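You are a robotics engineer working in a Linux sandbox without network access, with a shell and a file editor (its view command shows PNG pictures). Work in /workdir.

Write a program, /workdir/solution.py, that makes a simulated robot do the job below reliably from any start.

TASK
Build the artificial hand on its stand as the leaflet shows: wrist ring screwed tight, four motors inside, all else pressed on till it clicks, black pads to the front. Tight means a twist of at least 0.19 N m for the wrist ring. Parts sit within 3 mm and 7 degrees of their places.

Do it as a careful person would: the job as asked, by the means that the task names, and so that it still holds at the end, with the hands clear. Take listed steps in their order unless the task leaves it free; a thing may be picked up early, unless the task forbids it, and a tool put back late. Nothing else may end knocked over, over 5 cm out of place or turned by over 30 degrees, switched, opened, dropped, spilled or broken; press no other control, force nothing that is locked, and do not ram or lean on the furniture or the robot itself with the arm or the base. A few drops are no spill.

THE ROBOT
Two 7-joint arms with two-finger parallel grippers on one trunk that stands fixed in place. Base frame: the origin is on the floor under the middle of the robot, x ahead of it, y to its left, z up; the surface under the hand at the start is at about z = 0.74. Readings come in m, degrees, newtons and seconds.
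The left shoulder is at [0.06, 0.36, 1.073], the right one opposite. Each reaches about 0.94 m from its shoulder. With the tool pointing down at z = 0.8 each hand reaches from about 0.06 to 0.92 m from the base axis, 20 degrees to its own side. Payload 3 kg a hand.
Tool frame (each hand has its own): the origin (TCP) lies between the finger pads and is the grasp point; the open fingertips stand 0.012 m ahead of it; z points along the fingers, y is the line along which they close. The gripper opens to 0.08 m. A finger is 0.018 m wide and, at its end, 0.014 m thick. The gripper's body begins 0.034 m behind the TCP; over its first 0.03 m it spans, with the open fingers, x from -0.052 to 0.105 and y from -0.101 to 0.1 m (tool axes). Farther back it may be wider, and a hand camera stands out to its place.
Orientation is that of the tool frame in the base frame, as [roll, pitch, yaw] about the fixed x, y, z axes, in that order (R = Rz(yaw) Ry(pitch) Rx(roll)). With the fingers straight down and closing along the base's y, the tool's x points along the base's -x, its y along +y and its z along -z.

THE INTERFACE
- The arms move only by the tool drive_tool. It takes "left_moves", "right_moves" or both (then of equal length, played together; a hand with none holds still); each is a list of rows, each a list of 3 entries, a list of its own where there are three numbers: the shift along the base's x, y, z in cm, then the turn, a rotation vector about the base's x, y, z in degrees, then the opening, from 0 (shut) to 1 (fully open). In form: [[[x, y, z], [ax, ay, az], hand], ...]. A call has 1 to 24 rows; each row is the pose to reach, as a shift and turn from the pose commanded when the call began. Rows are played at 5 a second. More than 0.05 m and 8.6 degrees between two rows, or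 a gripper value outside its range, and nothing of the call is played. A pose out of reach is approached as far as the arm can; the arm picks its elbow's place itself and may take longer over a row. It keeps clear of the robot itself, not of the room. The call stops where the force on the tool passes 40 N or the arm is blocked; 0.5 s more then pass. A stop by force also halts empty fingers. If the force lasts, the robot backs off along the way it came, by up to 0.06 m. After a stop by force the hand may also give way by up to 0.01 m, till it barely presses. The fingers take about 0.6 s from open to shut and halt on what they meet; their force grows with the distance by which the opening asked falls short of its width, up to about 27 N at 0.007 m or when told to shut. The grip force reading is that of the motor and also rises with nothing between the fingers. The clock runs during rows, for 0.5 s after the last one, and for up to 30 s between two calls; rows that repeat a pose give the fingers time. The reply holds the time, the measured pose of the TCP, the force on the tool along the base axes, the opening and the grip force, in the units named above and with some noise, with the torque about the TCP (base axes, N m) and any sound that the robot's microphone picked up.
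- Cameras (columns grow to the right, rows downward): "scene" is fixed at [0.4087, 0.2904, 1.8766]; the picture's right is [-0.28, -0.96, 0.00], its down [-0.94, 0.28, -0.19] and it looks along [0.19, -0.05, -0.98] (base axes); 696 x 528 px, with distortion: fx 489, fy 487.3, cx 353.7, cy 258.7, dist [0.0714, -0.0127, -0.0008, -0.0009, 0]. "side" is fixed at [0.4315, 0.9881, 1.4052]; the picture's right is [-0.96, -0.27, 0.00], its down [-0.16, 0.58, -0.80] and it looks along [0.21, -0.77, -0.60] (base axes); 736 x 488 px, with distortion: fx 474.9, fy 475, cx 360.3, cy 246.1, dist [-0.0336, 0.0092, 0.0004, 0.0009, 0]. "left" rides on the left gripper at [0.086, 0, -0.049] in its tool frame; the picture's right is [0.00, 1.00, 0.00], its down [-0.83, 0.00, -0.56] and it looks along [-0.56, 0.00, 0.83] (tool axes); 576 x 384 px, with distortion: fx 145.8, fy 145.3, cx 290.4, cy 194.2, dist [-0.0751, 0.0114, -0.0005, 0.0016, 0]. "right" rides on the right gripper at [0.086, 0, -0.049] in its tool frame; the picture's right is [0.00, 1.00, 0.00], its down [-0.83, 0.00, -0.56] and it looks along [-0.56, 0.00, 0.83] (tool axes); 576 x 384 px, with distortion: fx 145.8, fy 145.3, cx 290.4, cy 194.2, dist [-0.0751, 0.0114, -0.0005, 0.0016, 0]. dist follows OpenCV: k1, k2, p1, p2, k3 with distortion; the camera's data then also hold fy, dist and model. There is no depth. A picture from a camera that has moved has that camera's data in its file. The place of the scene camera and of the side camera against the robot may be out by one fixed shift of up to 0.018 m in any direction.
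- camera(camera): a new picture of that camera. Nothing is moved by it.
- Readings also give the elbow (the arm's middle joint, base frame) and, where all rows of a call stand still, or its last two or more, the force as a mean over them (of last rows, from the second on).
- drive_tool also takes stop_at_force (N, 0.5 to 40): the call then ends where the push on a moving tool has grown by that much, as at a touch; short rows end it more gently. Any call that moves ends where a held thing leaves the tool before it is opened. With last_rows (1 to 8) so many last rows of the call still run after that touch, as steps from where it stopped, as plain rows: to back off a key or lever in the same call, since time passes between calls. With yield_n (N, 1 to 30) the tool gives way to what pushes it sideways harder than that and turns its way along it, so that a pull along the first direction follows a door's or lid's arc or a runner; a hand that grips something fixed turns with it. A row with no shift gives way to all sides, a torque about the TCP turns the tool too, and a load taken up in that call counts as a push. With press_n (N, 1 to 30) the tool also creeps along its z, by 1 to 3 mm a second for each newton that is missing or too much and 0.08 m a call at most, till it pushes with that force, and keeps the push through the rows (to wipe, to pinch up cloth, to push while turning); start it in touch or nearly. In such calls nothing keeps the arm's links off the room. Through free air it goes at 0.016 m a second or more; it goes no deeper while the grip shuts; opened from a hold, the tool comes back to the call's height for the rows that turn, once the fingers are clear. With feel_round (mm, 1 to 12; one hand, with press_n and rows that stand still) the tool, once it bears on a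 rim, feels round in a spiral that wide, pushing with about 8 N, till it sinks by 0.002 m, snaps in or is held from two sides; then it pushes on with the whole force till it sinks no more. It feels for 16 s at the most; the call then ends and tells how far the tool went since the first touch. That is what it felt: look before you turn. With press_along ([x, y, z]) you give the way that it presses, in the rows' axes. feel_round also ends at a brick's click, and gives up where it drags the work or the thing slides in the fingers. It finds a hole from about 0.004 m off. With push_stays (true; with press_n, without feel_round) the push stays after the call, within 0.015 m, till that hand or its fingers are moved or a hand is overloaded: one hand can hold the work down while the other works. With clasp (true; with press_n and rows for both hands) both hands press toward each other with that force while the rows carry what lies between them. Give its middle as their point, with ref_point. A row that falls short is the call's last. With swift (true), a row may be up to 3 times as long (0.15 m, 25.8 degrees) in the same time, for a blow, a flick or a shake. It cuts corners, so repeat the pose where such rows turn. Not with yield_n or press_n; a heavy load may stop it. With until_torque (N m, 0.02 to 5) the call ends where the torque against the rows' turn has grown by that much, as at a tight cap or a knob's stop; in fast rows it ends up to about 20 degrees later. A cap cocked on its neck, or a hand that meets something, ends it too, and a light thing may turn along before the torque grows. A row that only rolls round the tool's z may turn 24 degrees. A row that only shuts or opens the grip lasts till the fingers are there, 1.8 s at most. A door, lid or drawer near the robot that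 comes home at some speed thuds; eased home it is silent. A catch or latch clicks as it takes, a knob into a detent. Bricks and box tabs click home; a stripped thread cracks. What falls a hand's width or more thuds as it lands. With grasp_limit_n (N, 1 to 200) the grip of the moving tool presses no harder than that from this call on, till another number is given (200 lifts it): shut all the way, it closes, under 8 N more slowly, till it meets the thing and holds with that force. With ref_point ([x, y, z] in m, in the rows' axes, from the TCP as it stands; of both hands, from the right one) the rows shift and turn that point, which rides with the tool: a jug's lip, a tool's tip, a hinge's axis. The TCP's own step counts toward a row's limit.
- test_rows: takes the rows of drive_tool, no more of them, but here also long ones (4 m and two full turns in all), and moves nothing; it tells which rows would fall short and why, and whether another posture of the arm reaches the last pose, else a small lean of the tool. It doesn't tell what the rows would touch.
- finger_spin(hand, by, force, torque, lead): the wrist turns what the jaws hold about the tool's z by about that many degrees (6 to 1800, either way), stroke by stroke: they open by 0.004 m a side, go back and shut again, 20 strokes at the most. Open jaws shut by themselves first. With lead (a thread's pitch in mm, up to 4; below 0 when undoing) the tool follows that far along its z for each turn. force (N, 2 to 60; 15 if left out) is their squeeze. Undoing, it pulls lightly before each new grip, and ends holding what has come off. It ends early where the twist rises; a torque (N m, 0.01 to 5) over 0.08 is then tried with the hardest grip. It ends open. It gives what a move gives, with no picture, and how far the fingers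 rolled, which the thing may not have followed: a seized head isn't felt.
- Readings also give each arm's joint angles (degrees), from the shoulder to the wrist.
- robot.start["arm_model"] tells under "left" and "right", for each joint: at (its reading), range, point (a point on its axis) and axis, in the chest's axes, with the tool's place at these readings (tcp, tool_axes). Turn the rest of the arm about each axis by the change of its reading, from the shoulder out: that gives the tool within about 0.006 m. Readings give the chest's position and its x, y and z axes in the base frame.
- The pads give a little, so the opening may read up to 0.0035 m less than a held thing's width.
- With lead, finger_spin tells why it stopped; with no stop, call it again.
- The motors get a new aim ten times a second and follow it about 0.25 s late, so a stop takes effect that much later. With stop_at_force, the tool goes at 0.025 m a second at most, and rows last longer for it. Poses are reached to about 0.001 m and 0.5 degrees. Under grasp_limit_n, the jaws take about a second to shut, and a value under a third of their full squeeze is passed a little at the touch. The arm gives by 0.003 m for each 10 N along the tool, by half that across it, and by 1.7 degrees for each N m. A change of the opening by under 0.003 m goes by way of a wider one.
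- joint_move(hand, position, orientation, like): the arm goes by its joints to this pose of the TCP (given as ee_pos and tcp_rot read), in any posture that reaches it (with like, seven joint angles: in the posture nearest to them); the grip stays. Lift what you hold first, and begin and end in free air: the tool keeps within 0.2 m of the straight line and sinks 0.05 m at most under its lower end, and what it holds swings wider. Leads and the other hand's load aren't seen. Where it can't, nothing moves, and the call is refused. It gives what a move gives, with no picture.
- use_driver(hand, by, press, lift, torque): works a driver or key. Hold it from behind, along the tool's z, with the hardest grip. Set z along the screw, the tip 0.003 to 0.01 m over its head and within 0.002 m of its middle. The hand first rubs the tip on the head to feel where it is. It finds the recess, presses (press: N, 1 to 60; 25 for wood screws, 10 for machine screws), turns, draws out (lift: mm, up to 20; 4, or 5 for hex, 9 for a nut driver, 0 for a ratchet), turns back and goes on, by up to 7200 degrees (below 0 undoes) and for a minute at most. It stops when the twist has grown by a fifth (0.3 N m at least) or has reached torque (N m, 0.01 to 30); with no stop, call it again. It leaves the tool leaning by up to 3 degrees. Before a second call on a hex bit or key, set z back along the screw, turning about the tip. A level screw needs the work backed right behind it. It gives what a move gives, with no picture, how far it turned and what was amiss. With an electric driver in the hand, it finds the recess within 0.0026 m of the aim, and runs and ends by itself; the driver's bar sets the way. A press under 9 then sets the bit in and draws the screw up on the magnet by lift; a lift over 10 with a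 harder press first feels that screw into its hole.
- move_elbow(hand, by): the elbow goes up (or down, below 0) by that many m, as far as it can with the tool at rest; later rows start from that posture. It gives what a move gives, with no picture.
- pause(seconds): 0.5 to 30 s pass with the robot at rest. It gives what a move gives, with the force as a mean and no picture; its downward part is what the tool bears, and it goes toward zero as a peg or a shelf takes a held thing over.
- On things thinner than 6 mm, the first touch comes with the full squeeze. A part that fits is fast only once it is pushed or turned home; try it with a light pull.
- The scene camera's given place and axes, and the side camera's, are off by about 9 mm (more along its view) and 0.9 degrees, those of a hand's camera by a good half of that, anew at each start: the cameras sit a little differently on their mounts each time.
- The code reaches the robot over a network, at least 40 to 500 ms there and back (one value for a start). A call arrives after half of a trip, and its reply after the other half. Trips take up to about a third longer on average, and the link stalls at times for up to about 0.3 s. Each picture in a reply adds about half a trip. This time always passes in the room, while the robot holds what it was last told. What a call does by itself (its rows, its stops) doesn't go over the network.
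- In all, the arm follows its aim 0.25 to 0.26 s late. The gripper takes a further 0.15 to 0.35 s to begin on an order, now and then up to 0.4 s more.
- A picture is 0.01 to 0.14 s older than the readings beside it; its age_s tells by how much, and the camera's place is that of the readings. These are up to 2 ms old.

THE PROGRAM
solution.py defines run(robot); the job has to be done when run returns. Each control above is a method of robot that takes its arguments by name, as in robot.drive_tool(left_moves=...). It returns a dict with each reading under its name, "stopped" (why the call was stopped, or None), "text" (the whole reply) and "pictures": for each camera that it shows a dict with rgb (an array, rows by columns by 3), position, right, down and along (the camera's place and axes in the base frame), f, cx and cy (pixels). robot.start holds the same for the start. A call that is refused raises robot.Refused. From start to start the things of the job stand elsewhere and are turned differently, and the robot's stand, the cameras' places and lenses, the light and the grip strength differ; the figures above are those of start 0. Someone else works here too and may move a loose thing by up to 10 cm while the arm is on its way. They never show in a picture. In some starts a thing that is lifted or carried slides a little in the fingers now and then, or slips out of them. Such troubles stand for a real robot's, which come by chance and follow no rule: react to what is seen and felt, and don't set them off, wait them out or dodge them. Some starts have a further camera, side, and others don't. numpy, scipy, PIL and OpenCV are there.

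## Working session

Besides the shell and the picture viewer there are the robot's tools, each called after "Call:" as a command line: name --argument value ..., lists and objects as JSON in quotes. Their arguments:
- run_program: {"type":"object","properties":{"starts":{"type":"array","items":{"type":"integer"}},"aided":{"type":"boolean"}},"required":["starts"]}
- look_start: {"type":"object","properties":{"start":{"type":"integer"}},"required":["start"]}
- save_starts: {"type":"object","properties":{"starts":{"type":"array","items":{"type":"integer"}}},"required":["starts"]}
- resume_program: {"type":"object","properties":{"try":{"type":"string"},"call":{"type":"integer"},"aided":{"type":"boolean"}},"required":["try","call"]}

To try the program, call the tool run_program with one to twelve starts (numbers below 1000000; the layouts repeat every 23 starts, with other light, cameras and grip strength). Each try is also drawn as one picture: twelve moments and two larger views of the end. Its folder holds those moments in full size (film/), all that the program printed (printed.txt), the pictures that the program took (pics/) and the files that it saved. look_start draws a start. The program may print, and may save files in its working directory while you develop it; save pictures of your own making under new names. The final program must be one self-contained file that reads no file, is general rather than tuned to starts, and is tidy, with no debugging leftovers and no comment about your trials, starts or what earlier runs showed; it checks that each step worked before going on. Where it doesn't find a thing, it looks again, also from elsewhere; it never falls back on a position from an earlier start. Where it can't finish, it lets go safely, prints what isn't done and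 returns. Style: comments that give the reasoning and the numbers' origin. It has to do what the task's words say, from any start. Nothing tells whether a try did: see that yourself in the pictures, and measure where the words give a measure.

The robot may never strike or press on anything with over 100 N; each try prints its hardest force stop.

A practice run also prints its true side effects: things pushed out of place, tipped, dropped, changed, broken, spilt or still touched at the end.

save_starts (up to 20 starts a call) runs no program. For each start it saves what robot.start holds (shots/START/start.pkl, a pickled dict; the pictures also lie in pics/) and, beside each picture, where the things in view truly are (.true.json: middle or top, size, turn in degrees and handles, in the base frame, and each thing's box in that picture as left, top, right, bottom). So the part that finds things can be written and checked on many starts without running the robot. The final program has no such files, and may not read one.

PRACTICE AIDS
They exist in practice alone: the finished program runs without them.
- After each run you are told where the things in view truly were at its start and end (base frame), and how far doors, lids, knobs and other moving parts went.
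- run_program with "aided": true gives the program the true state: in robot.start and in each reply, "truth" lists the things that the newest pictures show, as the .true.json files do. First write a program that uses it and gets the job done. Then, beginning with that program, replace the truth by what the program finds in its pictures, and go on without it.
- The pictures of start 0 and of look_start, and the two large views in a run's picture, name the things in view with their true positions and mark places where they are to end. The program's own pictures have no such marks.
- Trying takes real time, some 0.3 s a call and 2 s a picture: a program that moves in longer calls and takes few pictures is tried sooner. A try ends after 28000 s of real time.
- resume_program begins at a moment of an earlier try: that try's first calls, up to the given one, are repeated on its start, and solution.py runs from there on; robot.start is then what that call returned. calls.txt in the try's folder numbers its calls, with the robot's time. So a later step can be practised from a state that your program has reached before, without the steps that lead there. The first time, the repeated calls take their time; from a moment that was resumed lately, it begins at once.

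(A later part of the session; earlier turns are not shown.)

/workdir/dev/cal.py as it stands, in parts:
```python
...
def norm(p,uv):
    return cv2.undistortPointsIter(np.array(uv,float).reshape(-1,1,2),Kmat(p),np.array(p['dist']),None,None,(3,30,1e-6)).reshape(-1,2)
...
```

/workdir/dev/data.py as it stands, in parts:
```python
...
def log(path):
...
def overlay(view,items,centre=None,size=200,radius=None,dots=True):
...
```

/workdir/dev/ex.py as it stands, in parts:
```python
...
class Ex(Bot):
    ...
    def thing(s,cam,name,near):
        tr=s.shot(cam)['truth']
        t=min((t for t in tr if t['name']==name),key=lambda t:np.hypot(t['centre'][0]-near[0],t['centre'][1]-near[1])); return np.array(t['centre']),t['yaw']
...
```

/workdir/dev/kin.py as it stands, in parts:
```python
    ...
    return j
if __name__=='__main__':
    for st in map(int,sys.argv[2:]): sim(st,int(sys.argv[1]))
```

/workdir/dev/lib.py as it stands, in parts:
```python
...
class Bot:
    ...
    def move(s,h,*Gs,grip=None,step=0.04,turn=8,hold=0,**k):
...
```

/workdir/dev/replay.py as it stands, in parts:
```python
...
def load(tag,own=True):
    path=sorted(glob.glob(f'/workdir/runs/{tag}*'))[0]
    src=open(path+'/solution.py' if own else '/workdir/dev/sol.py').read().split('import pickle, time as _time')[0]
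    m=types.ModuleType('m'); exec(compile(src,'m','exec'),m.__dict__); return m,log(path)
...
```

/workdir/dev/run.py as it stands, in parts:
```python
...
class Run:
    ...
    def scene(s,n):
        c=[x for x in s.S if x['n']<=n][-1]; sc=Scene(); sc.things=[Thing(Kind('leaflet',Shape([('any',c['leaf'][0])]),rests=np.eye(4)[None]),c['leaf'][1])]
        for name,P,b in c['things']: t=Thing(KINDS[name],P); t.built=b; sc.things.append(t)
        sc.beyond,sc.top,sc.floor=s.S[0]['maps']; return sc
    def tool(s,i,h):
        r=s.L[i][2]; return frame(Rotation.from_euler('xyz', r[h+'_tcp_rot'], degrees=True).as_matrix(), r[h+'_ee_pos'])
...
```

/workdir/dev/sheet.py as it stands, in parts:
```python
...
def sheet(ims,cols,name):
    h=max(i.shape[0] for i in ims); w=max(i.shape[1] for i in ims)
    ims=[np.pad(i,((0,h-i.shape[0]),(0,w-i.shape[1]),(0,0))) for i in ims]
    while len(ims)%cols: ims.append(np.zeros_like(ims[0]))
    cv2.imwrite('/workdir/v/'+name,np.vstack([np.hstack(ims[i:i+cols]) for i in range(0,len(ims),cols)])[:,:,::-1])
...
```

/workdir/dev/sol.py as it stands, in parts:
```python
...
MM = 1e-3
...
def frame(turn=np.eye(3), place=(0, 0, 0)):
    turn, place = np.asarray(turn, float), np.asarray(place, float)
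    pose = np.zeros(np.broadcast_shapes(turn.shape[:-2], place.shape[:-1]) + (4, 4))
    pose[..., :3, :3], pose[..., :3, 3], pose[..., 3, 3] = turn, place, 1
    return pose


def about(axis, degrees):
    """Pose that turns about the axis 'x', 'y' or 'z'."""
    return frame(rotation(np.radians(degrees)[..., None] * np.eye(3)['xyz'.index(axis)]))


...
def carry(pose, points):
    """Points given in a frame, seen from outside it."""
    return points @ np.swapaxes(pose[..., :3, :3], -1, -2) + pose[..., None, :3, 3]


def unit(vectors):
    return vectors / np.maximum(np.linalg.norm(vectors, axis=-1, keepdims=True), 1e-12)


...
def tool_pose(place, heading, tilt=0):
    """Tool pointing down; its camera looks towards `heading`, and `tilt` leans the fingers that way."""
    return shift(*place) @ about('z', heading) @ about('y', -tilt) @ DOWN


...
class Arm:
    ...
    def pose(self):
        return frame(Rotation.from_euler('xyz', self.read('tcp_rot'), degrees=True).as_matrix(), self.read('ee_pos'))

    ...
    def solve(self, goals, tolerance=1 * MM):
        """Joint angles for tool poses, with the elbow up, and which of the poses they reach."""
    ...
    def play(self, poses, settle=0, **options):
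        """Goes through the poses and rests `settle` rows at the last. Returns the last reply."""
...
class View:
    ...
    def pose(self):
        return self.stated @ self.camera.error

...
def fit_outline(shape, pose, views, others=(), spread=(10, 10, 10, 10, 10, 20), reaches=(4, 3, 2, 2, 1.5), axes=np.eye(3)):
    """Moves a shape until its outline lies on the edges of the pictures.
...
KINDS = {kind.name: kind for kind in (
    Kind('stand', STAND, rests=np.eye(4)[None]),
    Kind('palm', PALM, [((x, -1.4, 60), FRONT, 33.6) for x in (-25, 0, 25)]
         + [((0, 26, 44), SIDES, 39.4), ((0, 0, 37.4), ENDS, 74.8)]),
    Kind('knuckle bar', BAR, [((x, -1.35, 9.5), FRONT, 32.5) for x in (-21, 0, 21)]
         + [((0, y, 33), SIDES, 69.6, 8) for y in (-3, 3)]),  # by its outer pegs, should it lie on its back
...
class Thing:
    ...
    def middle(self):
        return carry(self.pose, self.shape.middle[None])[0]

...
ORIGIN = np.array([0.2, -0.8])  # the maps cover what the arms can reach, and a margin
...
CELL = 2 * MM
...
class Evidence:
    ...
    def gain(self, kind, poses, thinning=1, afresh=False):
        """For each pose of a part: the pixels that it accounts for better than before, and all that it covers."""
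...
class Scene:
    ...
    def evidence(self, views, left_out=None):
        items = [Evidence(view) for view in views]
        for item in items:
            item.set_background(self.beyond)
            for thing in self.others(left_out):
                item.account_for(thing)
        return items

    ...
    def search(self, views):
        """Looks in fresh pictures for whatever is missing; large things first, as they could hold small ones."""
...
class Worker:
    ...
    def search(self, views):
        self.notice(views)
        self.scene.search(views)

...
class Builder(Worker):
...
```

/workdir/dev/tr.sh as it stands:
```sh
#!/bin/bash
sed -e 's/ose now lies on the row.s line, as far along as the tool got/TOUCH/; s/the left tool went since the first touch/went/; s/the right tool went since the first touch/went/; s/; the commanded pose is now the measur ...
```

```bash
cd /workdir/dev; export OMP_NUM_THREADS=1; cat > t.py <<'E'
from det import *
for st in range(23):
    c=pickle.load(open(f'/workdir/dev/cache/{st}.pkl','rb'))
    f=lambda P:'(%.3f %.3f %4.0f)'%(P[0,3],P[1,3],np.degrees(np.arctan2(P[1,0],P[0,0])))
    d={n:P for n,P,_ in c['things']}
    lc=carry(c['leaf'][1],c['leaf'][0]*MM)
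    top=np.argwhere(c['maps'][1])*CELL+ORIGIN
    print(st,'stand',f(d['stand']),'palm',f(d['palm']),'bar',f(d['knuckle bar']),'leaf',lc[0,:2].round(2),lc[3,:2].round(2),'top',top.min(0).round(2),top.max(0).round(2))
E
python t.py; ./tr.sh 026_start38; ./tr.sh 026_start40 | head -50
```

```text
0 stand (0.760 0.110  -90) palm (0.712 0.200   -7) bar (0.874 0.088  126) leaf [ 0.93 -0.06] [0.95 0.37] top [ 0.51 -0.54] [1.2  0.77]
 49 80.4 search found [('stand', [0.76, 0.11, 0.777], ''), ('palm', [0.948, 0.369, 0.777], ''), ('knuckle bar', [0.656, 0.036, 0.758], ''), ('wrist ring', [0.831, 0.313, 0.75], '')] missing
 49 80.4 search found missing
 57 101.0 moved: [('knuckle bar', array([0.656, 0.036, 0.758]))]
 57 101.0 search found missing ['knuckle bar']
 67 142.7 search found [('knuckle bar', [0.59, 0.085, 0.758], '')] missing
 67 142.7 stock [760.1 109.9 740. -0. -0. -90. ] missing
 67 142.7 STAGE l palm [0.948 0.369 0.777] z0 pick -81/46 o46 put -60/20 o12 tcp[29. -1. 71.] w34 c10.2 SKEW[-36. 6. -19.] -> [0.676 0.237 0.74 ]
 71 161.8 confirm moved [ 0.6 -0.3 0. -0. 0. 0. ] E [-0.2 -1.4 0.4] yaw 0.0 tilt 0.0/0
 73 165.9 {'sf': 4} pos [936.7 352.5 810.7] F [-0.4, -0.7, 0.2] w 79.9 
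 77 173.3 !! pick the fingers did not close on the palm as meant
 49 87.0 search found [('stand', [0.811, 0.16, 0.777], ''), ('palm', [0.888, 0.186, 0.777], ''), ('knuckle bar', [0.653, 0.149, 0.758], ''), ('wrist ring', [0.823, 0.305, 0.75], '')] missing
 49 87.0 search found [('thumb link', [0.705, 0.082, 0.762], ''), ('finger link', [0.723, 0.662, 0.75], '?'), ('finger link', [0.66, 0.628, 0.765], '?')] missing
 57 104.4 search found missing
 71 155.2 search found [('finger link', [0.724, 0.662, 0.75], ''), ('finger link', [0.659, 0.628, 0.765], '')] missing
 71 155.2 stock [810.2 160. 740. 0. -0. -89.9] missing
 71 155.2 STAGE l palm [0.888 0.186 0.777] z0 pick -17/10 o41 put -105/10 o41 tcp[ 0. 27. 50.] w39 c6.2 -> [0.595 0.245 0.74 ]
 74 172.9 confirm moved [ 0. 0.5 0. -0. 0. -0.4] E [-0.2 0.3 0.4] yaw -0.2 tilt 0.0/0
 76 178.0 {'sf': 4} pos [868.3 179.3 803.1] F [0.6, -0.4, -0.7] w 80.0 TOUCH 
 78 181.3 !! pick the fingers did not close on the palm as meant
 86 193.5 search found [('palm', [0.889, 0.185, 0.777], '')] missing
 86 193.5 STAGE l palm [0.889 0.185 0.777] z0 pick -17/10 o41 put -105/10 o41 tcp[ 0. 27. 50.] w39 c6.3 -> [0.595 0.245 0.74 ]
 88 203.4 confirm moved [ 0.2 0.3 0. -0. 0. -0.4] E [-0.9 0.5 0.4] yaw -0.6 tilt 0.0/0
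 90 209.2 {'sf': 4} pos [867.8 178.2 789.1] F [-0.2, -0.5, 0.0] w 80.0 
 92 212.5 !! pick the palm slipped out
 100 226.8 search found [('palm', [0.906, 0.19, 0.767], '')] missing
 100 226.8 MOVE l wrist ring [0.823 0.305 0.75 ] z0 pick -53/0 o12 put -60/0 o12 tcp[-0. -0. 16.] w44 c0.7 -> [0.81 0.16 0.776]
 102 240.5 confirm moved [-0.5 0. 0. -0. -0. -0.9] E [0. 0.2 0. ] yaw 133.8 tilt 0.0/0
 104 245.3 {'sf': 4} pos [823. 304.5 755.1] F [-0.4, 0.2, 0.1] w 56.9 
 106 249.0 picked w 44.4
 108 251.5 held moved [-0.1 0.2 -0. -0.1 0. -0. ] E [ 0. -0.1 0. ] yaw 28.8 tilt 0.1/1 | plan E [-0.2 0.1 0. ] yaw 28.8 tilt 0.2/1
 110 257.0 {'sf': 3} pos [810.7 159.9 803.4] F [-0.2, 0.0, -0.7] w 44.4 TOUCH 
 110 257.0 touch - home [ 0.4 0.2 12.3] home [810.3 159.7 791.1]
 111 258.9 {'press_n': 4} pos [810.1 159.8 797.2] F [-3.1, -0.7, 1.6] [-1.1, -0.34, 0.02] w 44.4 
 112 326.7 . finge {'hand': 'left', 'by': 1500, 'lead': 2, 'torque': 0.3, 'force': 15} pos [809.6 160.1 791.8] F [0.3, 0.2, -0.2] [-0.24, 0.07, -0.08] w 67.4 [('fingers rolled', 1050.0)]
 113 351.6 . finge {'hand': 'left', 'by': 1500, 'lead': 2, 'torque': 0.3, 'force': 15} pos [809.6 160.3 791.5] F [0.2, 0.8, 0.1] [-0.02, -0.2, 0.17] w 67.4 the twist at the wrist rose to the torque as
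 115 355.7 let go E [0.2 0. 0. ] yaw 25.1 tilt 0.0/0
 119 363.8 !! next_move no way to grip it was found
 119 363.8 !! next_move no way to grip it was found
 119 363.8 !! next_move no way to grip it was found
 119 363.8 !! next_move no way to grip it was found
 119 363.8 !! next_move no way to grip it was found
 119 363.8 !! next_move no way to grip it was found
 119 363.8 !! next_move no way to grip it was foundTraceback (most recent call last):
  File "/workdir/dev/t.py", line 8, in <module>
    print(st,'stand',f(d['stand']),'palm',f(d['palm']),'bar',f(d['knuckle bar']),'leaf',lc[0,:2].round(2),lc[3,:2].round(2),'top',top.min(0).round(2),top.max(0).round(2))
                                            ~^^^^^^^^
KeyError: 'palm'
```

View /workdir/start0/pics/000_side.png

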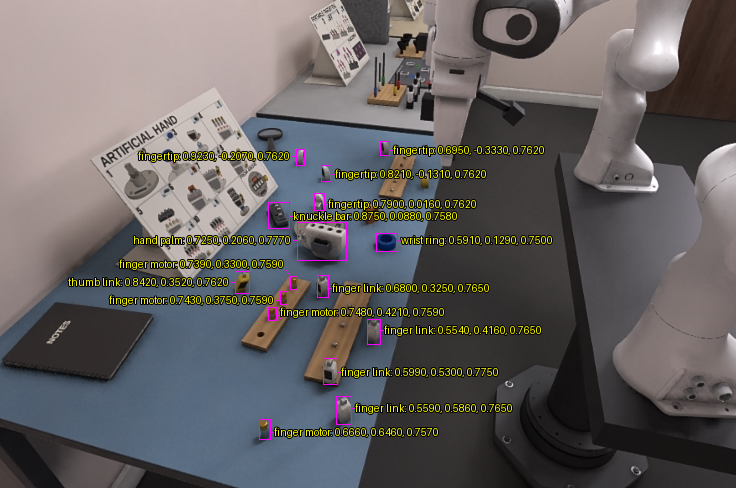

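```bash
cd /workdir/dev; export OMP_NUM_THREADS=1; sed -i "s/d={n:P for n,P,_ in c\['things'\]}/d={'palm':np.eye(4),**{n:P for n,P,_ in c['things']}}/" t.py; python t.py; python calls.py 026_start38 71 80 palm; python calls.py 026_start40 74 93 palm
```

```text
0 stand (0.760 0.110  -90) palm (0.712 0.200   -7) bar (0.874 0.088  126) leaf [ 0.93 -0.06] [0.95 0.37] top [ 0.51 -0.54] [1.2  0.77]
1 stand (0.760 0.110  -90) palm (0.000 0.000    0) bar (0.758 -0.034 -150) leaf [ 0.93 -0.14] [0.96 0.3 ] top [ 0.51 -0.54] [1.2 0.8]
2 stand (0.760 0.160  -90) palm (0.860 0.276   74) bar (0.792 0.022 -116) leaf [ 0.95 -0.05] [0.94 0.38] top [ 0.51 -0.59] [1.2 0.8]
3 stand (0.760 0.160  -90) palm (0.831 0.224  152) bar (0.642 0.135   51) leaf [ 0.92 -0.16] [0.9  0.28] top [ 0.51 -0.59] [1.2  0.78]
4 stand (0.760 0.110  -90) palm (0.827 0.157  147) bar (0.787 -0.300  173) leaf [ 1.01 -0.04] [0.9  0.38] top [ 0.51 -0.58] [1.2  0.78]
5 stand (0.760 0.160  -90) palm (0.725 0.073 -104) bar (0.839 0.065  111) leaf [0.95 0.07] [0.94 0.5 ] top [ 0.51 -0.54] [1.2  0.78]
6 stand (0.810 0.110  -90) palm (0.901 0.202  -71) bar (0.684 0.010  -80) leaf [ 0.97 -0.1 ] [1.01 0.33] top [ 0.56 -0.53] [1.2  0.73]
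7 stand (0.760 0.160  -90) palm (0.777 0.065   -2) bar (0.879 -0.044 -177) leaf [0.99 0.02] [0.92 0.44] top [ 0.51 -0.57] [1.2  0.78]
8 stand (0.760 0.160  -90) palm (0.845 0.421 -103) bar (0.767 0.037 -132) leaf [ 0.86 -0.11] [0.87 0.32] top [ 0.51 -0.58] [1.2  0.78]
9 stand (0.760 0.160  -90) palm (0.851 0.487  -48) bar (0.668 0.038 -151) leaf [ 0.84 -0.08] [0.92 0.35] top [ 0.51 -0.59] [1.2  0.78]
10 stand (0.760 0.111  -90) palm (0.686 0.004  -28) bar (0.751 0.219   94) leaf [ 1.02 -0.03] [0.9  0.38] top [ 0.51 -0.56] [1.2  0.78]
11 stand (0.760 0.160  -90) palm (0.843 0.287    7) bar (0.799 -0.096  -71) leaf [ 0.95 -0.06] [0.99 0.37] top [ 0.51 -0.58] [1.2  0.78]
12 stand (0.760 0.160  -90) palm (0.864 0.279  159) bar (0.758 -0.167 -116) leaf [ 0.93 -0.04] [0.94 0.39] top [ 0.51 -0.56] [1.2  0.78]
13 stand (0.760 0.110  -90) palm (0.566 0.212  -14) bar (0.838 0.199   85) leaf [ 0.9 -0.1] [0.96 0.33] top [ 0.51 -0.55] [1.2  0.74]
14 stand (0.760 0.110  -90) palm (0.856 0.161  158) bar (0.589 0.047   12) leaf [0.94 0.01] [0.93 0.45] top [ 0.51 -0.61] [1.2  0.73]
15 stand (0.760 0.110  -90) palm (0.941 0.383  -95) bar (0.656 0.035  173) leaf [ 0.97 -0.21] [0.86 0.21] top [ 0.51 -0.57] [1.2  0.77]
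16 stand (0.760 0.160  -90) palm (0.683 0.168   84) bar (0.808 -0.005  128) leaf [ 0.9  -0.13] [0.91 0.3 ] top [ 0.51 -0.57] [1.2  0.78]
17 stand (0.810 0.160  -90) palm (0.892 0.171   73) bar (0.653 0.148 -169) leaf [0.96 0.06] [0.95 0.49] top [ 0.56 -0.56] [1.2  0.78]
18 stand (0.760 0.110  -90) palm (0.818 0.182  122) bar (0.685 -0.009   27) leaf [ 1.   -0.16] [0.89 0.27] top [ 0.51 -0.52] [1.2  0.79]
19 stand (0.760 0.160  -90) palm (0.544 0.364   93) bar (0.760 0.041  168) leaf [ 0.86 -0.02] [0.93 0.41] top [ 0.51 -0.6 ] [1.2  0.78]
20 stand (0.760 0.160  -89) palm (0.542 0.126  -90) bar (0.771 0.339  126) leaf [ 0.96 -0.04] [0.95 0.39] top [ 0.51 -0.54] [1.2  0.78]
21 stand (0.760 0.160  -90) palm (0.567 0.097  142) bar (0.685 0.083 -126) leaf [ 0.95 -0.12] [0.93 0.31] top [ 0.51 -0.56] [1.2  0.78]
22 stand (0.760 0.160  -90) palm (0.540 0.415  -90) bar (0.752 -0.093  155) leaf [ 0.95 -0.03] [0.86 0.4 ] top [ 0.51 -0.6 ] [1.2  0.78]
71 161.8 camer l 0  [936.6 353.8 838.6] -81/46 w 79.9 g 0 F [-0.8, -0.3, 0.2]    ([0.948, 0.37, 0.777], -95.0, 0, array([ -8. , -31.1,  56.2]))
72 163.8 drive l 1  [936.9 353.6 831.3] -81/46 w 79.9 g 0 F [0.0, 0.6, 0.2]    ([0.948, 0.37, 0.777], -95.0, 0, array([ -5.4, -26.7,  51. ]))
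73 165.9 drive l 5 {'stop_at_force': 4} [936.7 352.5 810.7] -81/47 w 79.9 g 0 F [-0.4, -0.7, 0.2]    ([0.948, 0.37, 0.777], -95.0, 0, array([  1.9, -13.6,  37.2]))
74 168.2 drive l 1  [936.8 351.5 814.4] -82/47 w 34.4 g 26 F [-1.0, -1.2, 5.9]    ([0.963, 0.378, 0.786], -78.0, 29, array([ 8. ,  0.8, 46.2]))
75 170.2 drive l 3  [936.2 352.6 818.8] -81/46 w 29.5 g 26 F [-0.4, 0.7, 0.0]    ([0.974, 0.37, 0.784], -91.0, 37, array([-5.4,  6. , 53.6]))
76 172.1 drive l 1  [936.1 352.6 818.8] -81/46 w 79.7 g 0 F [0.0, 0.8, -0.4]    ([0.952, 0.368, 0.767], -81.0, 91, array([ -7. , -21.7,  51.5]))
77 173.3 drive l 2  [935.6 352.3 845.6] -82/46 w 79.7 g 0 F [0.3, -0.2, -0.1]    ([0.952, 0.368, 0.767], -81.0, 91, array([-15.5, -38.7,  70.4]))
74 172.9 camer l 0  [865.2 180.2 841.4] -17/10 w 80.0 g 0 F [0.0, -0.2, -0.6]    ([0.888, 0.186, 0.777], 73.0, 0, array([-8.4, 12.3, 66.9]))
75 175.3 drive l 1  [865.8 179.4 831.3] -17/10 w 80.0 g 0 F [0.8, 0.0, 1.3]    ([0.888, 0.186, 0.777], 73.0, 0, array([-9.4, 13. , 56.8]))
76 178.0 drive l 9 {'stop_at_force': 4} [868.3 179.3 803.1] -18/10 w 80.0 g 0 F [0.6, -0.4, -0.7]  stopped in row 8 (left hand): the force on the tool changed by as much  ([0.89, 0.185, 0.777], 73.0, 0, array([-14.2,  12. ,  29. ]))
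77 179.6 drive l 1  [867.4 179.4 803.2] -18/10 w 80.0 g 0 F [-0.6, 0.9, 1.2]    ([0.89, 0.185, 0.777], 73.0, 0, array([-15.1,  12.1,  29.2]))
78 181.3 drive l 3  [866.6 178.4 851.2] -17/10 w 80.0 g 0 F [-0.4, 0.4, 0.1]    ([0.89, 0.185, 0.777], 73.0, 0, array([-7.3, 13.3, 76.6]))
79 184.4 drive l 10  [887.  188.5 891.1] -60/20 w 80.0 g 0 F [-0.3, -0.1, 0.1]    ([0.89, 0.185, 0.777], 73.0, 0, array([ 34.4,   1. , 108.9]))
80 184.4 camer l 0  [887.  188.5 891.1] -60/20 w 80.0 g 0 F [-0.3, -0.1, 0.1]    ([0.89, 0.185, 0.777], 73.0, 0, array([ 34.4,   1. , 108.9]))
81 187.7 drive l 8  [885.8 186.5 891.5] -20/20 w 80.0 g 0 F [0.2, -0.2, -0.6]    ([0.89, 0.185, 0.777], 73.0, 0, array([ 35.2,  -0.5, 109.1]))
82 187.7 camer l 0  [885.8 186.5 891.5] -20/20 w 80.0 g 0 F [0.2, -0.2, -0.6]    ([0.89, 0.185, 0.777], 73.0, 0, array([ 35.2,  -0.5, 109.1]))
83 190.7 drive l 5  [885.1 186.4 890.2] 0/20 w 80.0 g 0 F [0.4, -0.1, 0.4]    ([0.89, 0.185, 0.777], 73.0, 0, array([ 33.7,  -1.2, 108.2]))
84 190.7 camer l 0  [885.1 186.4 890.2] 0/20 w 80.0 g 0 F [0.4, -0.1, 0.4]    ([0.89, 0.185, 0.777], 73.0, 0, array([ 33.7,  -1.2, 108.2]))
85 193.5 drive l 5  [885.1 185.4 890.3] 20/20 w 80.0 g 0 F [0.2, -0.9, 0.1]    ([0.89, 0.185, 0.777], 73.0, 0, array([ 35.1,  -1.5, 107.8]))
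86 193.5 camer l 0  [885.1 185.4 890.3] 20/20 w 80.0 g 0 F [0.2, -0.9, 0.1]    ([0.89, 0.185, 0.777], 73.0, 0, array([ 35.1,  -1.5, 107.8]))
87 203.4 drive l 10  [868.1 179.8 839.4] -17/10 w 80.0 g 0 F [0.3, -0.4, 0.0]    ([0.89, 0.185, 0.777], 73.0, 0, array([-8.2, 11.2, 64.9]))
88 203.4 camer l 0  [868.1 179.8 839.4] -17/10 w 80.0 g 0 F [0.3, -0.4, 0.0]    ([0.89, 0.185, 0.777], 73.0, 0, array([-8.2, 11.2, 64.9]))
89 206.4 drive l 1  [867.3 179.1 832.3] -17/10 w 80.0 g 0 F [-0.5, -0.5, 0.4]    ([0.89, 0.185, 0.777], 73.0, 0, array([-10.3,  12.6,  57.8]))
90 209.2 drive l 9 {'stop_at_force': 4} [867.8 178.2 789.1] -18/10 w 80.0 g 0 F [-0.2, -0.5, 0.0]    ([0.89, 0.185, 0.777], 72.0, 0, array([-16.6,  13.3,  15.2]))
91 210.9 drive l 1  [867.9 178.1 789.2] -18/10 w 39.3 g 28 F [-0.4, -0.5, 0.5]    ([0.89, 0.184, 0.777], 72.0, 0, array([-16.8,  12.4,  15.3]))
92 212.5 drive l 3  [867.4 177.9 814.3] -18/10 w 21.5 g 0 F [0.0, 0.4, 0.1]    ([0.893, 0.181, 0.782], 109.0, 57, array([-17.4,  10.9,  35.9]))
93 216.2 drive l 13  [868.2 180.8 873.1] -80/20 w 79.9 g 0 F [-0.5, 0.1, 0.4]    ([0.906, 0.189, 0.767], 116.0, 91, array([37.5, 38.3, 99.4]))
```

```bash
cd /workdir/dev; export OMP_NUM_THREADS=1; cat > t.py <<'E'
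from run import *
from det import errors
R=Run('026_start46'); sc=R.scene(275); v=R.V[276]
print([(t['name'],t['centre'],t['yaw'],t['tilt']) for t in R.L[276][2]['truth'] if 'finger' in t['name'] and 'motor' not in t['name']])
ev=sc.evidence([v])
for t in sc.loose:
    g,a=ev[0].gain(t.kind,t.pose[None],afresh=True)[:,0]; print(t.kind.name,t.middle.round(3),round(g,1),round(a,1),round(g/(a+40),2))
tip=min(sc.loose,key=lambda t:np.linalg.norm(t.middle-[0.71,-0.01,0.76]))
sheet([cv2.resize(v.rgb,None,fx=1.5,fy=1.5),cv2.resize(overlay(v,[(tip.shape,tip.pose)],size=400,radius=0.05),(864,576))],2,'a.png')
E
python t.py
```

```text
[('finger link', [0.683, 0.291, 0.75], -121.0, 90), ('fingertip', [0.711, -0.009, 0.762], -91.0, 0), ('finger link', [0.554, 0.416, 0.765], 73.0, 0), ('fingertip', [0.821, -0.131, 0.762], 142.0, 0), ('finger link', [0.603, 0.117, 0.75], -148.0, 90), ('fingertip', [0.695, -0.333, 0.762], 138.0, 0), ('finger link', [0.559, 0.586, 0.765], -44.0, 0), ('fingertip', [0.923, -0.207, 0.762], -72.0, 0)]
fingertip [ 0.696 -0.334  0.762] 0.0 0.0 0.0
finger link [0.559 0.586 0.765] 0.0 0.0 0.0
finger link [0.554 0.415 0.765] 0.0 0.0 0.0
finger link [0.68  0.325 0.765] 0.0 0.0 0.0
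fingertip [ 0.822 -0.131  0.762] 0.9 17.2 0.02
fingertip [ 0.924 -0.207  0.762] 0.0 0.0 0.0
fingertip [ 0.71  -0.01   0.762] -35.4 56.2 -0.37
finger link [0.63  0.07  0.765] -510.8 523.0 -0.91
```

View /workdir/v/a.png

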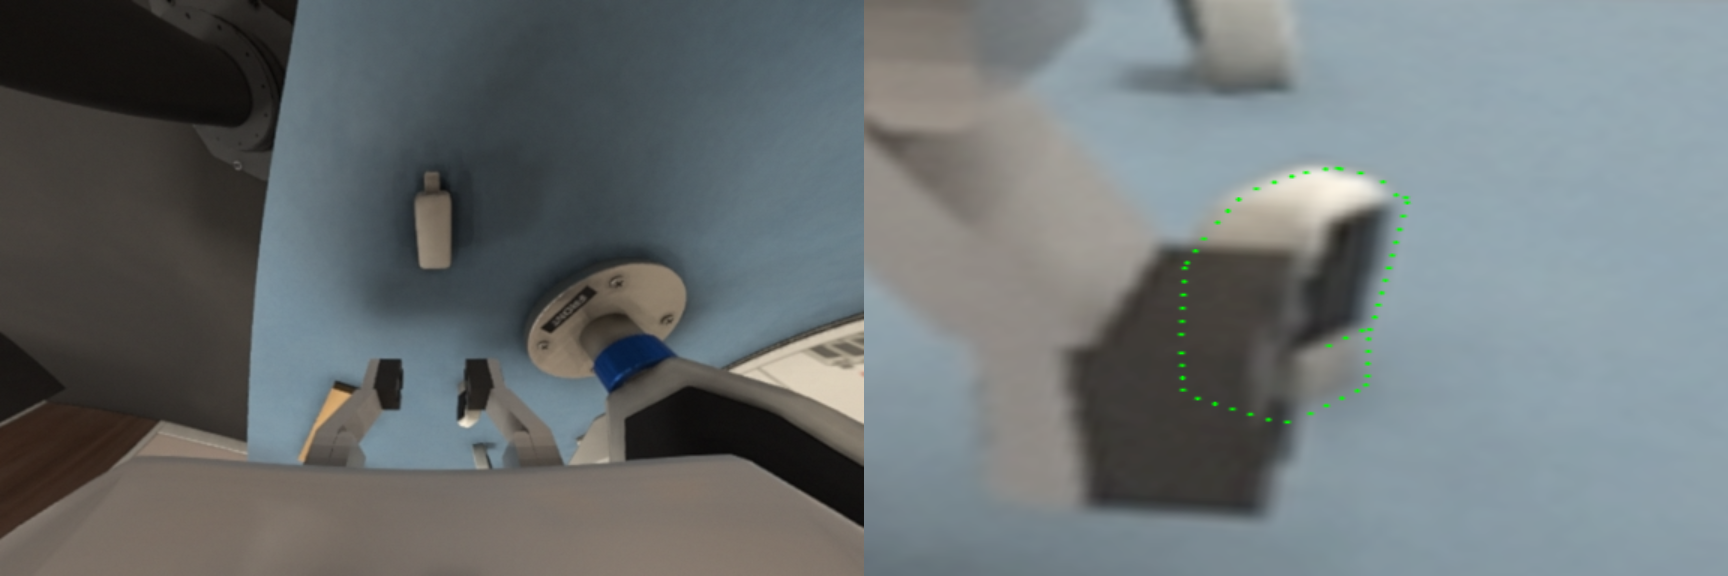

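```bash
cd /workdir/dev; export OMP_NUM_THREADS=1; cat > t.py <<'E'
from run import *
R=Run('026_start46')
for h,a in R.arms.items():
    s=np.sign(a.shoulder[1])
    for p,hd,t in [((0.55,0.52,1.05),0,-20),((0.55,0.52,1.0),0,-20),((0.55,0.55,1.02),15,-25),((0.58,0.52,1.02),0,-20),((0.6,0.52,1.02),0,0),((0.5,0.36,0.85),0,0),((0.55,0.36,0.8),0,45)]:
        T=tool_pose((p[0],s*p[1],p[2]),s*hd,t); j,ok=a.solve(T[None]); print(h,p,t,np.degrees(j[0]).round(),ok)
# time of slips after the grip
for tag in ('026_start36','026_start41','026_start46','026_start40','026_start29','026_start32'):
    L=log(glob.glob(f'/workdir/runs/{tag}')[0]); t0=None
    for i,(n,k,r) in enumerate(L):
        if n=='drive_tool':
            h='left' if 'left_moves' in k else 'right'
            if k[h+'_moves'][0][2]==0 and len(k[h+'_moves'])==1 and k[h+'_moves'][0][0]==[0,0,0] and not k.get('press_n'): t0=r['time']; p0=np.array(r[h+'_ee_pos']); cnt=globals().get('cnt',0)+1
            if r['stopped'] and 'left the tool' in r['stopped']: print(tag,i,'after %.1f s'%(r['time']-t0),((np.array(r[h+'_ee_pos'])-p0)*1e3).round(),r['stopped'][:20],'time',r['time'])
E
python t.py
```

```text
left (0.55, 0.52, 1.05) -20 [-16.   7.   0. 110.  -5.  82. -14.] [ True]
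left (0.55, 0.52, 1.0) -20 [-16.  10.   0. 114.  -6.  75. -14.] [ True]
left (0.55, 0.55, 1.02) -25 [-20.  14.   0. 105.  -2.  86.  -5.] [ True]
left (0.58, 0.52, 1.02) -20 [-15.  14.   0. 106.  -5.  80. -13.] [ True]
left (0.6, 0.52, 1.02) 0 [-17.   6.   0. 119.  -0.  55. -17.] [ True]
left (0.5, 0.36, 0.85) 0 [ -0.   7.   0. 149.  -0.  24.  -0.] [ True]
left (0.55, 0.36, 0.8) 45 [ -0.  32.   0. 157.  -0. -23.  -0.] [False]
right (0.55, 0.52, 1.05) -20 [-16.   7.   0. 110.  -5.  82. -14.] [ True]
right (0.55, 0.52, 1.0) -20 [-16.  10.   0. 114.  -6.  75. -14.] [ True]
right (0.55, 0.55, 1.02) -25 [-20.  14.   0. 105.  -2.  86.  -5.] [ True]
right (0.58, 0.52, 1.02) -20 [-15.  14.   0. 106.  -5.  80. -13.] [ True]
right (0.6, 0.52, 1.02) 0 [-16.   6.   0. 119.   0.  55. -16.] [ True]
right (0.5, 0.36, 0.85) 0 [  0.   7.   0. 149.   0.  24.   0.] [ True]
right (0.55, 0.36, 0.8) 45 [  0.  32.   0. 157.   0. -23.   0.] [False]
026_start36 269 after 5.5 s [-24.  56.  25.] stopped in row 11 (l time 727.0
026_start41 226 after 4.9 s [-10. 181.  56.] stopped in row 14 (r time 607.1
026_start46 319 after 4.6 s [  76. -198.   30.] stopped in row 8 (le time 831.4
```

```bash
cd /workdir/dev; export OMP_NUM_THREADS=1; cat > held.py <<'E'
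"collects the in-hand pictures of recorded runs with the planned hold"
from run import *
import re
def cases(tag):
    R=Run(tag); out=[]; cur=None
    for line in open(R.path+'/trace.txt'):
        w=line.split()
        if len(w)>3 and w[2] in('MOVE','STAGE'):
            m=re.search(r'(MOVE|STAGE) (\w) (.*?) \[.*put (-?\d+)/(\d+).*tcp\[(.*?)\] w(\d+)',line); cur=(m.group(3),np.array(m.group(6).split(),float),int(m.group(7)),int(w[0]),m.group(2))
        if 'held moved' in line: out.append((int(w[0]),cur,line))
    return R,out
if __name__=='__main__':
    import replay
    data=[]
    for tag in sys.argv[1:]:
        m,L=replay.load(tag); old=m.Builder.regard_held
        def hook(s):
            data.append(dict(tag=tag,n=m.tape.n+1,kind=s.move.thing.kind.name,held=s.move.held.copy(),side=s.move.arm.side,err=s.cameras[s.move.arm].error.copy())); old(s); data[-1]['old']=s.move.held.copy()
        m.Builder.regard_held=hook
        try: replay.play(m,L)
        except Exception as e: print(tag,repr(e))
        print(tag,len(data),flush=True)
        pickle.dump(data,open('held.pkl','wb'))
E
time python held.py 026_start46 026_start41 026_start29 023_start28 2>&1 | tail
```

```text
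thumb tip: the thumb tip slipped out
026_start41 44
battery: the left arm has no way there
battery: the left arm has no way there
battery: the left arm has no way there
battery: the left arm has no way there
battery: the left arm has no way there
thumb link: the thumb link is not where it was
026_start29 75
023_start28 96
real	5m50.980s
user	5m47.474s
sys	0m5.234s
```

```bash
cd /workdir/dev; export OMP_NUM_THREADS=1; cat > t.py <<'E'
from run import *
data=pickle.load(open('held.pkl','rb')); TN={'finger motor':'motor','hand palm':'palm','thumb end':'thumb tip'}
R=None
for d in data:
    if R is None or d['tag'] not in R.path: R=Run(d['tag'])
    v=R.V[d['n']]; sc=R.scene(d['n']); kind=KINDS[d['kind']]; tool=v.tool
    # the held part is still listed in the saved state: leave out what is not built
    sc.things=[t for t in sc.things if t.built or not t.kind.holds or t.kind is not kind]
    item,=sc.evidence([v]); t0=time.time()
    down=unit(tool[2,:3]*[-1,0,-1]); out=[]
    for tilt in (0,-8,8,-16,16,-24,24):
        poses=tool@frame(place=np.array([0,-6,-3,3,6,9,12,15])[:,None]*MM*down)@about('y',tilt)@d['held']
        res=[fit_outline(kind.shape,p,[v],sc.things,axes=tool[:3,:3],spread=(0.3,0.5,0.7,0.3,0.3,0.3),reaches=(3,2,2)) for p in poses]
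        P=np.array([r[0] for r in res]); S=np.array([r[1] for r in res]); g,a=item.gain(kind,P); out.append((tilt,P,S,g,a))
    A=max(o[4].max() for o in out); sc_=[(o[2]+o[3]/(A+20)) for o in out]
    best=[s.max() for s in sc_]; k=int(np.argmax(best)); P=out[k][1][sc_[k].argmax()]
    c=[t for t in R.L[d['n']][2]['truth'] if TN.get(t['name'],t['name'])==kind.name]; m=carry(P,kind.shape.middle[None])[0]; t=min(c,key=lambda t:np.linalg.norm(m-t['centre']),default=None)
    print(d['tag'][-2:],d['n'],d['kind'][:11].ljust(11),'best',out[k][0],'adv %.2f'%(best[k]-best[0]),np.round(best,2),'' if t is None else (((m-t['centre'])*1e3).round(),t['tilt']),'%.1fs'%(time.time()-t0),flush=True)
E
python t.py
```

```text
46 66 battery     best 0 adv 0.00 [1.08 0.9  1.03 0.73 0.99 0.73 0.91]  0.3s
46 83 fingertip   best 0 adv 0.00 [0.97 0.79 0.92 0.84 0.92 0.71 0.8 ] (array([-1.,  0.,  0.]), 4) 0.3s
46 99 knuckle bar best 0 adv 0.00 [0.84 0.51 0.6  0.29 0.71 0.08 0.35] (array([-1.,  0., -0.]), 0) 0.5s
46 112 wrist ring  best 0 adv 0.00 [1.33 0.92 0.99 0.7  0.81 0.63 0.71] (array([ 0., -0.,  0.]), 1) 0.3s
46 131 palm        best 0 adv 0.00 [1.16 0.56 0.5  0.48 0.4  0.49 0.32] (array([ 1., -1., -0.]), 0) 0.5s
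46 144 motor       best 16 adv 0.33 [0.9  1.06 1.11 1.03 1.23 1.01 1.06] (array([-2.,  4.,  3.]), 1) 0.2s
46 158 motor       best 16 adv 0.13 [1.26 1.09 1.35 0.97 1.39 0.93 1.05] (array([-2.,  4.,  2.]), 0) 0.2s
46 171 motor       best 16 adv 0.06 [1.28 1.04 1.25 1.09 1.34 0.95 1.24] (array([-1.,  3.,  1.]), 0) 0.3s
46 185 motor       best 16 adv 0.24 [1.18 1.17 1.31 1.08 1.42 1.   1.28] (array([-1.,  3.,  1.]), 1) 0.3s
46 200 knuckle bar best 0 adv 0.00 [0.79 0.5  0.55 0.39 0.42 0.42 0.33] (array([ 0., -0., -0.]), 1) 0.6s
46 213 battery     best 8 adv 0.06 [0.46 0.34 0.53 0.18 0.4  0.03 0.45]  0.4s
46 227 thumb link  best 16 adv 0.00 [0.5  0.34 0.44 0.32 0.5  0.36 0.48] (array([1., 5., 3.]), 0) 0.3s
46 239 thumb tip   best 0 adv 0.00 [1.12 1.04 1.02 0.84 0.99 0.85 1.09]  0.3s
46 251 finger link best 24 adv 0.24 [0.49 0.44 0.52 0.37 0.61 0.29 0.72] (array([ 3., -1., -1.]), 16) 0.3s
46 260 finger link best 16 adv 0.39 [0.48 0.35 0.71 0.26 0.87 0.19 0.67] (array([0., 0., 0.]), 17) 0.3s
46 269 finger link best 16 adv 0.41 [0.81 0.64 1.02 0.49 1.22 0.49 1.05] (array([-0.,  0.,  0.]), 16) 0.3s
46 345 finger link best 0 adv 0.00 [0.9  0.81 0.86 0.67 0.81 0.57 0.67] (array([-1., -1., -0.]), 0) 0.3s
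41 74 palm        best 0 adv 0.00 [1.1  0.48 0.55 0.42 0.43 0.37 0.3 ] (array([ 1., -0., -0.]), 0) 0.6s
41 87 wrist ring  best 0 adv 0.00 [1.33 0.87 1.01 0.67 0.8  0.65 0.65] (array([-0., -0.,  0.]), 0) 0.4s
41 106 palm        best 0 adv 0.00 [1.01 0.51 0.47 0.42 0.37 0.42 0.23] (array([ 1., -1.,  0.]), 1) 0.6s
41 119 motor       best 8 adv 0.01 [1.04 0.76 1.06 0.85 1.01 0.82 0.91] (array([-1.,  1.,  1.]), 0) 0.3s
41 132 motor       best 16 adv 0.01 [1.18 0.88 1.19 1.01 1.19 0.93 1.11] (array([-1.,  5.,  2.]), 2) 0.3s
41 145 motor       best 16 adv 0.22 [1.01 0.96 1.06 0.76 1.23 0.96 1.09] (array([-1.,  5.,  3.]), 1) 0.3s
41 159 motor       best 16 adv 0.19 [1.08 0.81 1.27 0.91 1.27 0.9  1.18] (array([-1.,  4.,  2.]), 0) 0.3s
41 173 knuckle bar best 0 adv 0.00 [0.7  0.38 0.44 0.23 0.39 0.31 0.39] (array([1., 1., 0.]), 1) 0.5s
41 187 battery     best 8 adv 0.03 [0.98 0.92 1.02 0.77 0.85 0.65 0.87]  0.2s
41 201 battery     best 8 adv 0.07 [0.43 0.3  0.5  0.1  0.32 0.05 0.38]  0.3s
41 213 thumb link  best 16 adv 0.08 [0.53 0.4  0.58 0.38 0.61 0.3  0.55] (array([ 1.,  1., -0.]), 1) 0.3s
41 243 thumb tip   best 0 adv 0.00 [1.22 0.96 1.01 0.76 1.   0.83 0.89]  0.2s
41 257 thumb tip   best -16 adv 0.11 [0.98 1.09 1.09 1.1  0.92 0.85 0.72]  0.3s
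41 270 thumb tip   best 16 adv 0.09 [0.98 0.93 1.05 0.82 1.07 0.75 1.05]  0.4s
41 284 finger link best 0 adv 0.00 [0.46 0.32 0.41 0.32 0.33 0.26 0.23] (array([-1.,  1.,  2.]), 1) 0.3s
41 297 finger link best 0 adv 0.00 [0.78 0.63 0.56 0.55 0.45 0.38 0.34] (array([0., 0., 0.]), 0) 0.3s
41 309 finger link best 0 adv 0.00 [1.09 0.87 0.89 0.79 0.89 0.67 0.71] (array([-0.,  0., -0.]), 0) 0.2s
41 322 finger link best 0 adv 0.00 [0.77 0.6  0.64 0.48 0.52 0.42 0.28] (array([ 1.,  0., -0.]), 2) 0.4s
41 334 finger link best 0 adv 0.00 [1.08 0.73 0.97 0.63 0.88 0.44 0.8 ] (array([-0., -1.,  0.]), 90) 0.2s
41 349 finger link best 0 adv 0.00 [1.03 0.95 1.   0.73 0.77 0.58 0.5 ] (array([-1., -0.,  2.]), 1) 0.2s
41 362 finger link best 0 adv 0.00 [0.79 0.57 0.6  0.47 0.51 0.36 0.49] (array([0., 1., 0.]), 1) 0.4s
41 375 fingertip   best 0 adv 0.00 [0.58 0.4  0.39 0.26 0.33 0.16 0.32] (array([0., 1., 0.]), 1) 0.3s
41 387 fingertip   best 8 adv 0.12 [0.54 0.46 0.66 0.4  0.44 0.43 0.38] (array([-0.,  4.,  2.]), 3) 0.3s
41 401 fingertip   best 0 adv 0.00 [0.9  0.74 0.65 0.65 0.57 0.53 0.48] (array([-1., -0.,  0.]), 1) 0.3s
41 416 fingertip   best 0 adv 0.00 [0.76 0.61 0.59 0.63 0.74 0.56 0.7 ] (array([ 0., -1., -1.]), 1) 0.4s
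41 431 fingertip   best -16 adv 0.18 [0.53 0.66 0.58 0.71 0.58 0.47 0.54] (array([-0., -0.,  0.]), 0) 0.3s
41 447 fingertip   best -8 adv 0.00 [0.74 0.74 0.67 0.59 0.6  0.53 0.62] (array([ 1.,  1., -0.]), 0) 0.4s
29 66 palm        best 0 adv 0.00 [0.61 0.43 0.34 0.35 0.19 0.31 0.07] (array([ 0., -0., -0.]), 1) 0.5s
29 79 thumb link  best 0 adv 0.00 [1.11 0.85 0.94 0.7  0.81 0.62 0.47] (array([0., 1., 1.]), 0) 0.3s
29 93 wrist ring  best 0 adv 0.00 [1.29 0.77 1.   0.62 0.73 0.54 0.61] (array([ 1., -1.,  1.]), 0) 0.3s
29 113 palm        best 0 adv 0.00 [1.15 0.62 0.46 0.58 0.3  0.41 0.27] (array([ 1., -2., -0.]), 1) 0.4s
29 126 motor       best 0 adv 0.00 [0.82 0.73 0.78 0.38 0.68 0.36 0.46] (array([ 0., -0.,  0.]), 2) 0.2s
29 140 motor       best 8 adv 0.05 [1.33 1.22 1.39 1.07 1.36 1.03 1.07] (array([-1.,  2.,  1.]), 1) 0.3s
29 153 motor       best 0 adv 0.00 [1.39 1.13 1.38 1.23 1.21 1.12 1.  ] (array([-0., -1., -0.]), 1) 0.3s
29 166 motor       best 8 adv 0.01 [1.31 1.04 1.31 1.02 1.29 1.06 0.98] (array([-0.,  2.,  1.]), 2) 0.3s
29 179 knuckle bar best 0 adv 0.00 [0.91 0.47 0.67 0.4  0.67 0.33 0.6 ] (array([ 1., -0.,  0.]), 0) 0.5s
29 192 battery     best 0 adv 0.00 [1.01 0.71 0.9  0.56 0.84 0.51 0.58]  0.3s
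29 206 battery     best 0 adv 0.00 [1.33 0.72 0.94 0.64 0.72 0.55 0.41]  0.3s
29 219 battery     best 0 adv 0.00 [1.12 0.66 0.84 0.58 0.7  0.55 0.43]  0.3s
29 232 battery     best 0 adv 0.00 [1.13 0.68 0.94 0.59 0.73 0.57 0.29]  0.3s
29 245 battery     best 0 adv 0.00 [1.14 0.71 0.86 0.64 0.63 0.56 0.41]  0.3s
29 258 battery     best 0 adv 0.00 [1.16 0.71 0.88 0.6  0.71 0.61 0.39]  0.3s
29 272 battery     best 0 adv 0.00 [1.09 0.66 0.86 0.55 0.87 0.63 0.55]  0.4s
29 297 thumb link  best 0 adv 0.00 [1.29 1.03 1.18 0.94 0.97 0.82 0.79] (array([ 1.,  0., -0.]), 0) 0.2s
29 310 thumb link  best 16 adv 0.25 [0.24 0.35 0.34 0.35 0.49 0.35 0.44] (array([0., 6., 3.]), 0) 0.3s
29 325 thumb tip   best -8 adv 0.16 [0.79 0.95 0.78 0.85 0.76 0.64 0.91]  0.4s
29 340 finger link best 0 adv 0.00 [1.01 0.77 0.8  0.63 0.64 0.54 0.65] (array([-1., -1.,  0.]), 0) 0.3s
29 354 finger link best 0 adv 0.00 [0.8  0.76 0.72 0.6  0.68 0.52 0.63] (array([ 1., -1., -0.]), 0) 0.4s
29 368 finger link best -8 adv 0.07 [0.66 0.73 0.61 0.59 0.55 0.48 0.47] (array([ 0.,  0., -0.]), 0) 0.4s
29 380 finger link best 0 adv 0.00 [0.81 0.7  0.6  0.79 0.55 0.51 0.5 ] (array([1., 0., 0.]), 1) 0.3s
29 395 finger link best -8 adv 0.03 [0.73 0.76 0.64 0.56 0.6  0.48 0.52] (array([ 1.,  0., -0.]), 0) 0.5s
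29 407 fingertip   best 0 adv 0.00 [1.15 0.96 1.01 0.87 1.11 0.87 1.11] (array([ 0., -1., -0.]), 1) 0.3s
29 420 fingertip   best 0 adv 0.00 [0.9  0.81 0.7  0.76 0.61 0.5  0.48] (array([ 0.,  0., -0.]), 0) 0.2s
29 435 fingertip   best 0 adv 0.00 [0.93 0.79 0.85 0.67 0.86 0.65 0.81] (array([-0., -1.,  0.]), 0) 0.3s
29 449 fingertip   best -8 adv 0.05 [1.19 1.24 1.14 1.09 1.16 0.95 1.11] (array([ 0.,  1., -1.]), 0) 0.2s
29 465 fingertip   best 0 adv 0.00 [0.88 0.7  0.77 0.66 0.68 0.66 0.68] (array([-0., -1.,  0.]), 1) 0.4s
29 478 fingertip   best -8 adv 0.01 [0.65 0.67 0.63 0.53 0.43 0.42 0.39] (array([ 1., -1.,  0.]), 2) 0.3s
29 491 fingertip   best 0 adv 0.00 [0.92 0.82 0.75 0.67 0.76 0.67 0.7 ] (array([-0., -0., -0.]), 1) 0.4s
28 73 palm        best 0 adv 0.00 [1.22 0.72 0.5  0.6  0.33 0.64 0.18] (array([ 1., -0.,  0.]), 0) 0.4s
28 88 knuckle bar best 0 adv 0.00 [0.74 0.63 0.56 0.54 0.43 0.46 0.41] (array([ 1., -0.,  0.]), 0) 0.4s
28 101 wrist ring  best 0 adv 0.00 [1.37 0.95 1.01 0.73 0.82 0.56 0.61] (array([ 1.,  0., -0.]), 0) 0.3s
28 121 palm        best 0 adv 0.00 [1.16 0.57 0.47 0.49 0.39 0.47 0.25] (array([ 0., -1., -0.]), 0) 0.5s
28 134 motor       best 0 adv 0.00 [1.19 0.87 1.03 1.01 0.97 0.92 1.05] (array([ 1., -0.,  0.]), 1) 0.2s
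28 148 motor       best 16 adv 0.25 [1.15 1.1  1.34 1.06 1.4  0.97 1.09] (array([-1.,  5.,  2.]), 1) 0.2s
28 162 motor       best 0 adv 0.00 [1.24 0.78 1.17 0.89 1.2  0.78 1.16] (array([ 1., -0., -0.]), 2) 0.3s
28 176 motor       best 0 adv 0.00 [1.25 1.06 1.22 0.98 1.23 0.88 1.16] (array([ 0., -0.,  0.]), 2) 0.3s
28 190 knuckle bar best 0 adv 0.00 [0.92 0.56 0.6  0.39 0.57 0.42 0.46] (array([ 1.,  0., -0.]), 0) 0.6s
28 203 battery     best 0 adv 0.00 [1.15 0.59 0.78 0.38 0.6  0.39 0.46]  0.4s
28 217 thumb link  best 0 adv 0.00 [ 0.76  0.6   0.42  0.66  0.15  0.45 -0.08] (array([ 0.,  1., -0.]), 1) 0.3s
28 234 thumb tip   best -16 adv 0.08 [0.83 0.84 0.82 0.91 0.75 0.78 0.8 ]  0.4s
28 248 finger link best 0 adv 0.00 [0.78 0.57 0.69 0.49 0.59 0.42 0.43] (array([1., 1., 0.]), 1) 0.3s
28 260 finger link best 0 adv 0.00 [0.85 0.74 0.75 0.6  0.55 0.52 0.41] (array([ 1.,  1., -0.]), 0) 0.3s
28 274 finger link best 0 adv 0.00 [0.96 0.84 0.94 0.67 0.89 0.7  0.84] (array([ 0.,  0., -1.]), 0) 0.4s
28 287 finger link best 0 adv 0.00 [1.17 1.08 0.96 0.97 0.98 0.87 0.88] (array([-0., -0., -0.]), 1) 0.3s
28 301 fingertip   best 0 adv 0.00 [0.5  0.38 0.39 0.27 0.38 0.29 0.32] (array([ 1.,  0., -0.]), 1) 0.3s
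28 314 fingertip   best 8 adv 0.02 [0.78 0.63 0.8  0.6  0.63 0.63 0.47] (array([-0.,  3.,  2.]), 1) 0.3s
28 328 fingertip   best 0 adv 0.00 [1.23 1.2  1.1  1.   1.13 0.96 1.06] (array([ 0., -0., -1.]), 1) 0.3s
28 341 fingertip   best 0 adv 0.00 [1.02 0.91 0.86 0.77 0.74 0.61 0.62] (array([-1.,  0., -0.]), 0) 0.3s
28 356 fingertip   best 0 adv 0.00 [0.84 0.73 0.78 0.69 0.8  0.68 0.8 ] (array([ 0.,  0., -0.]), 0) 0.4s
```

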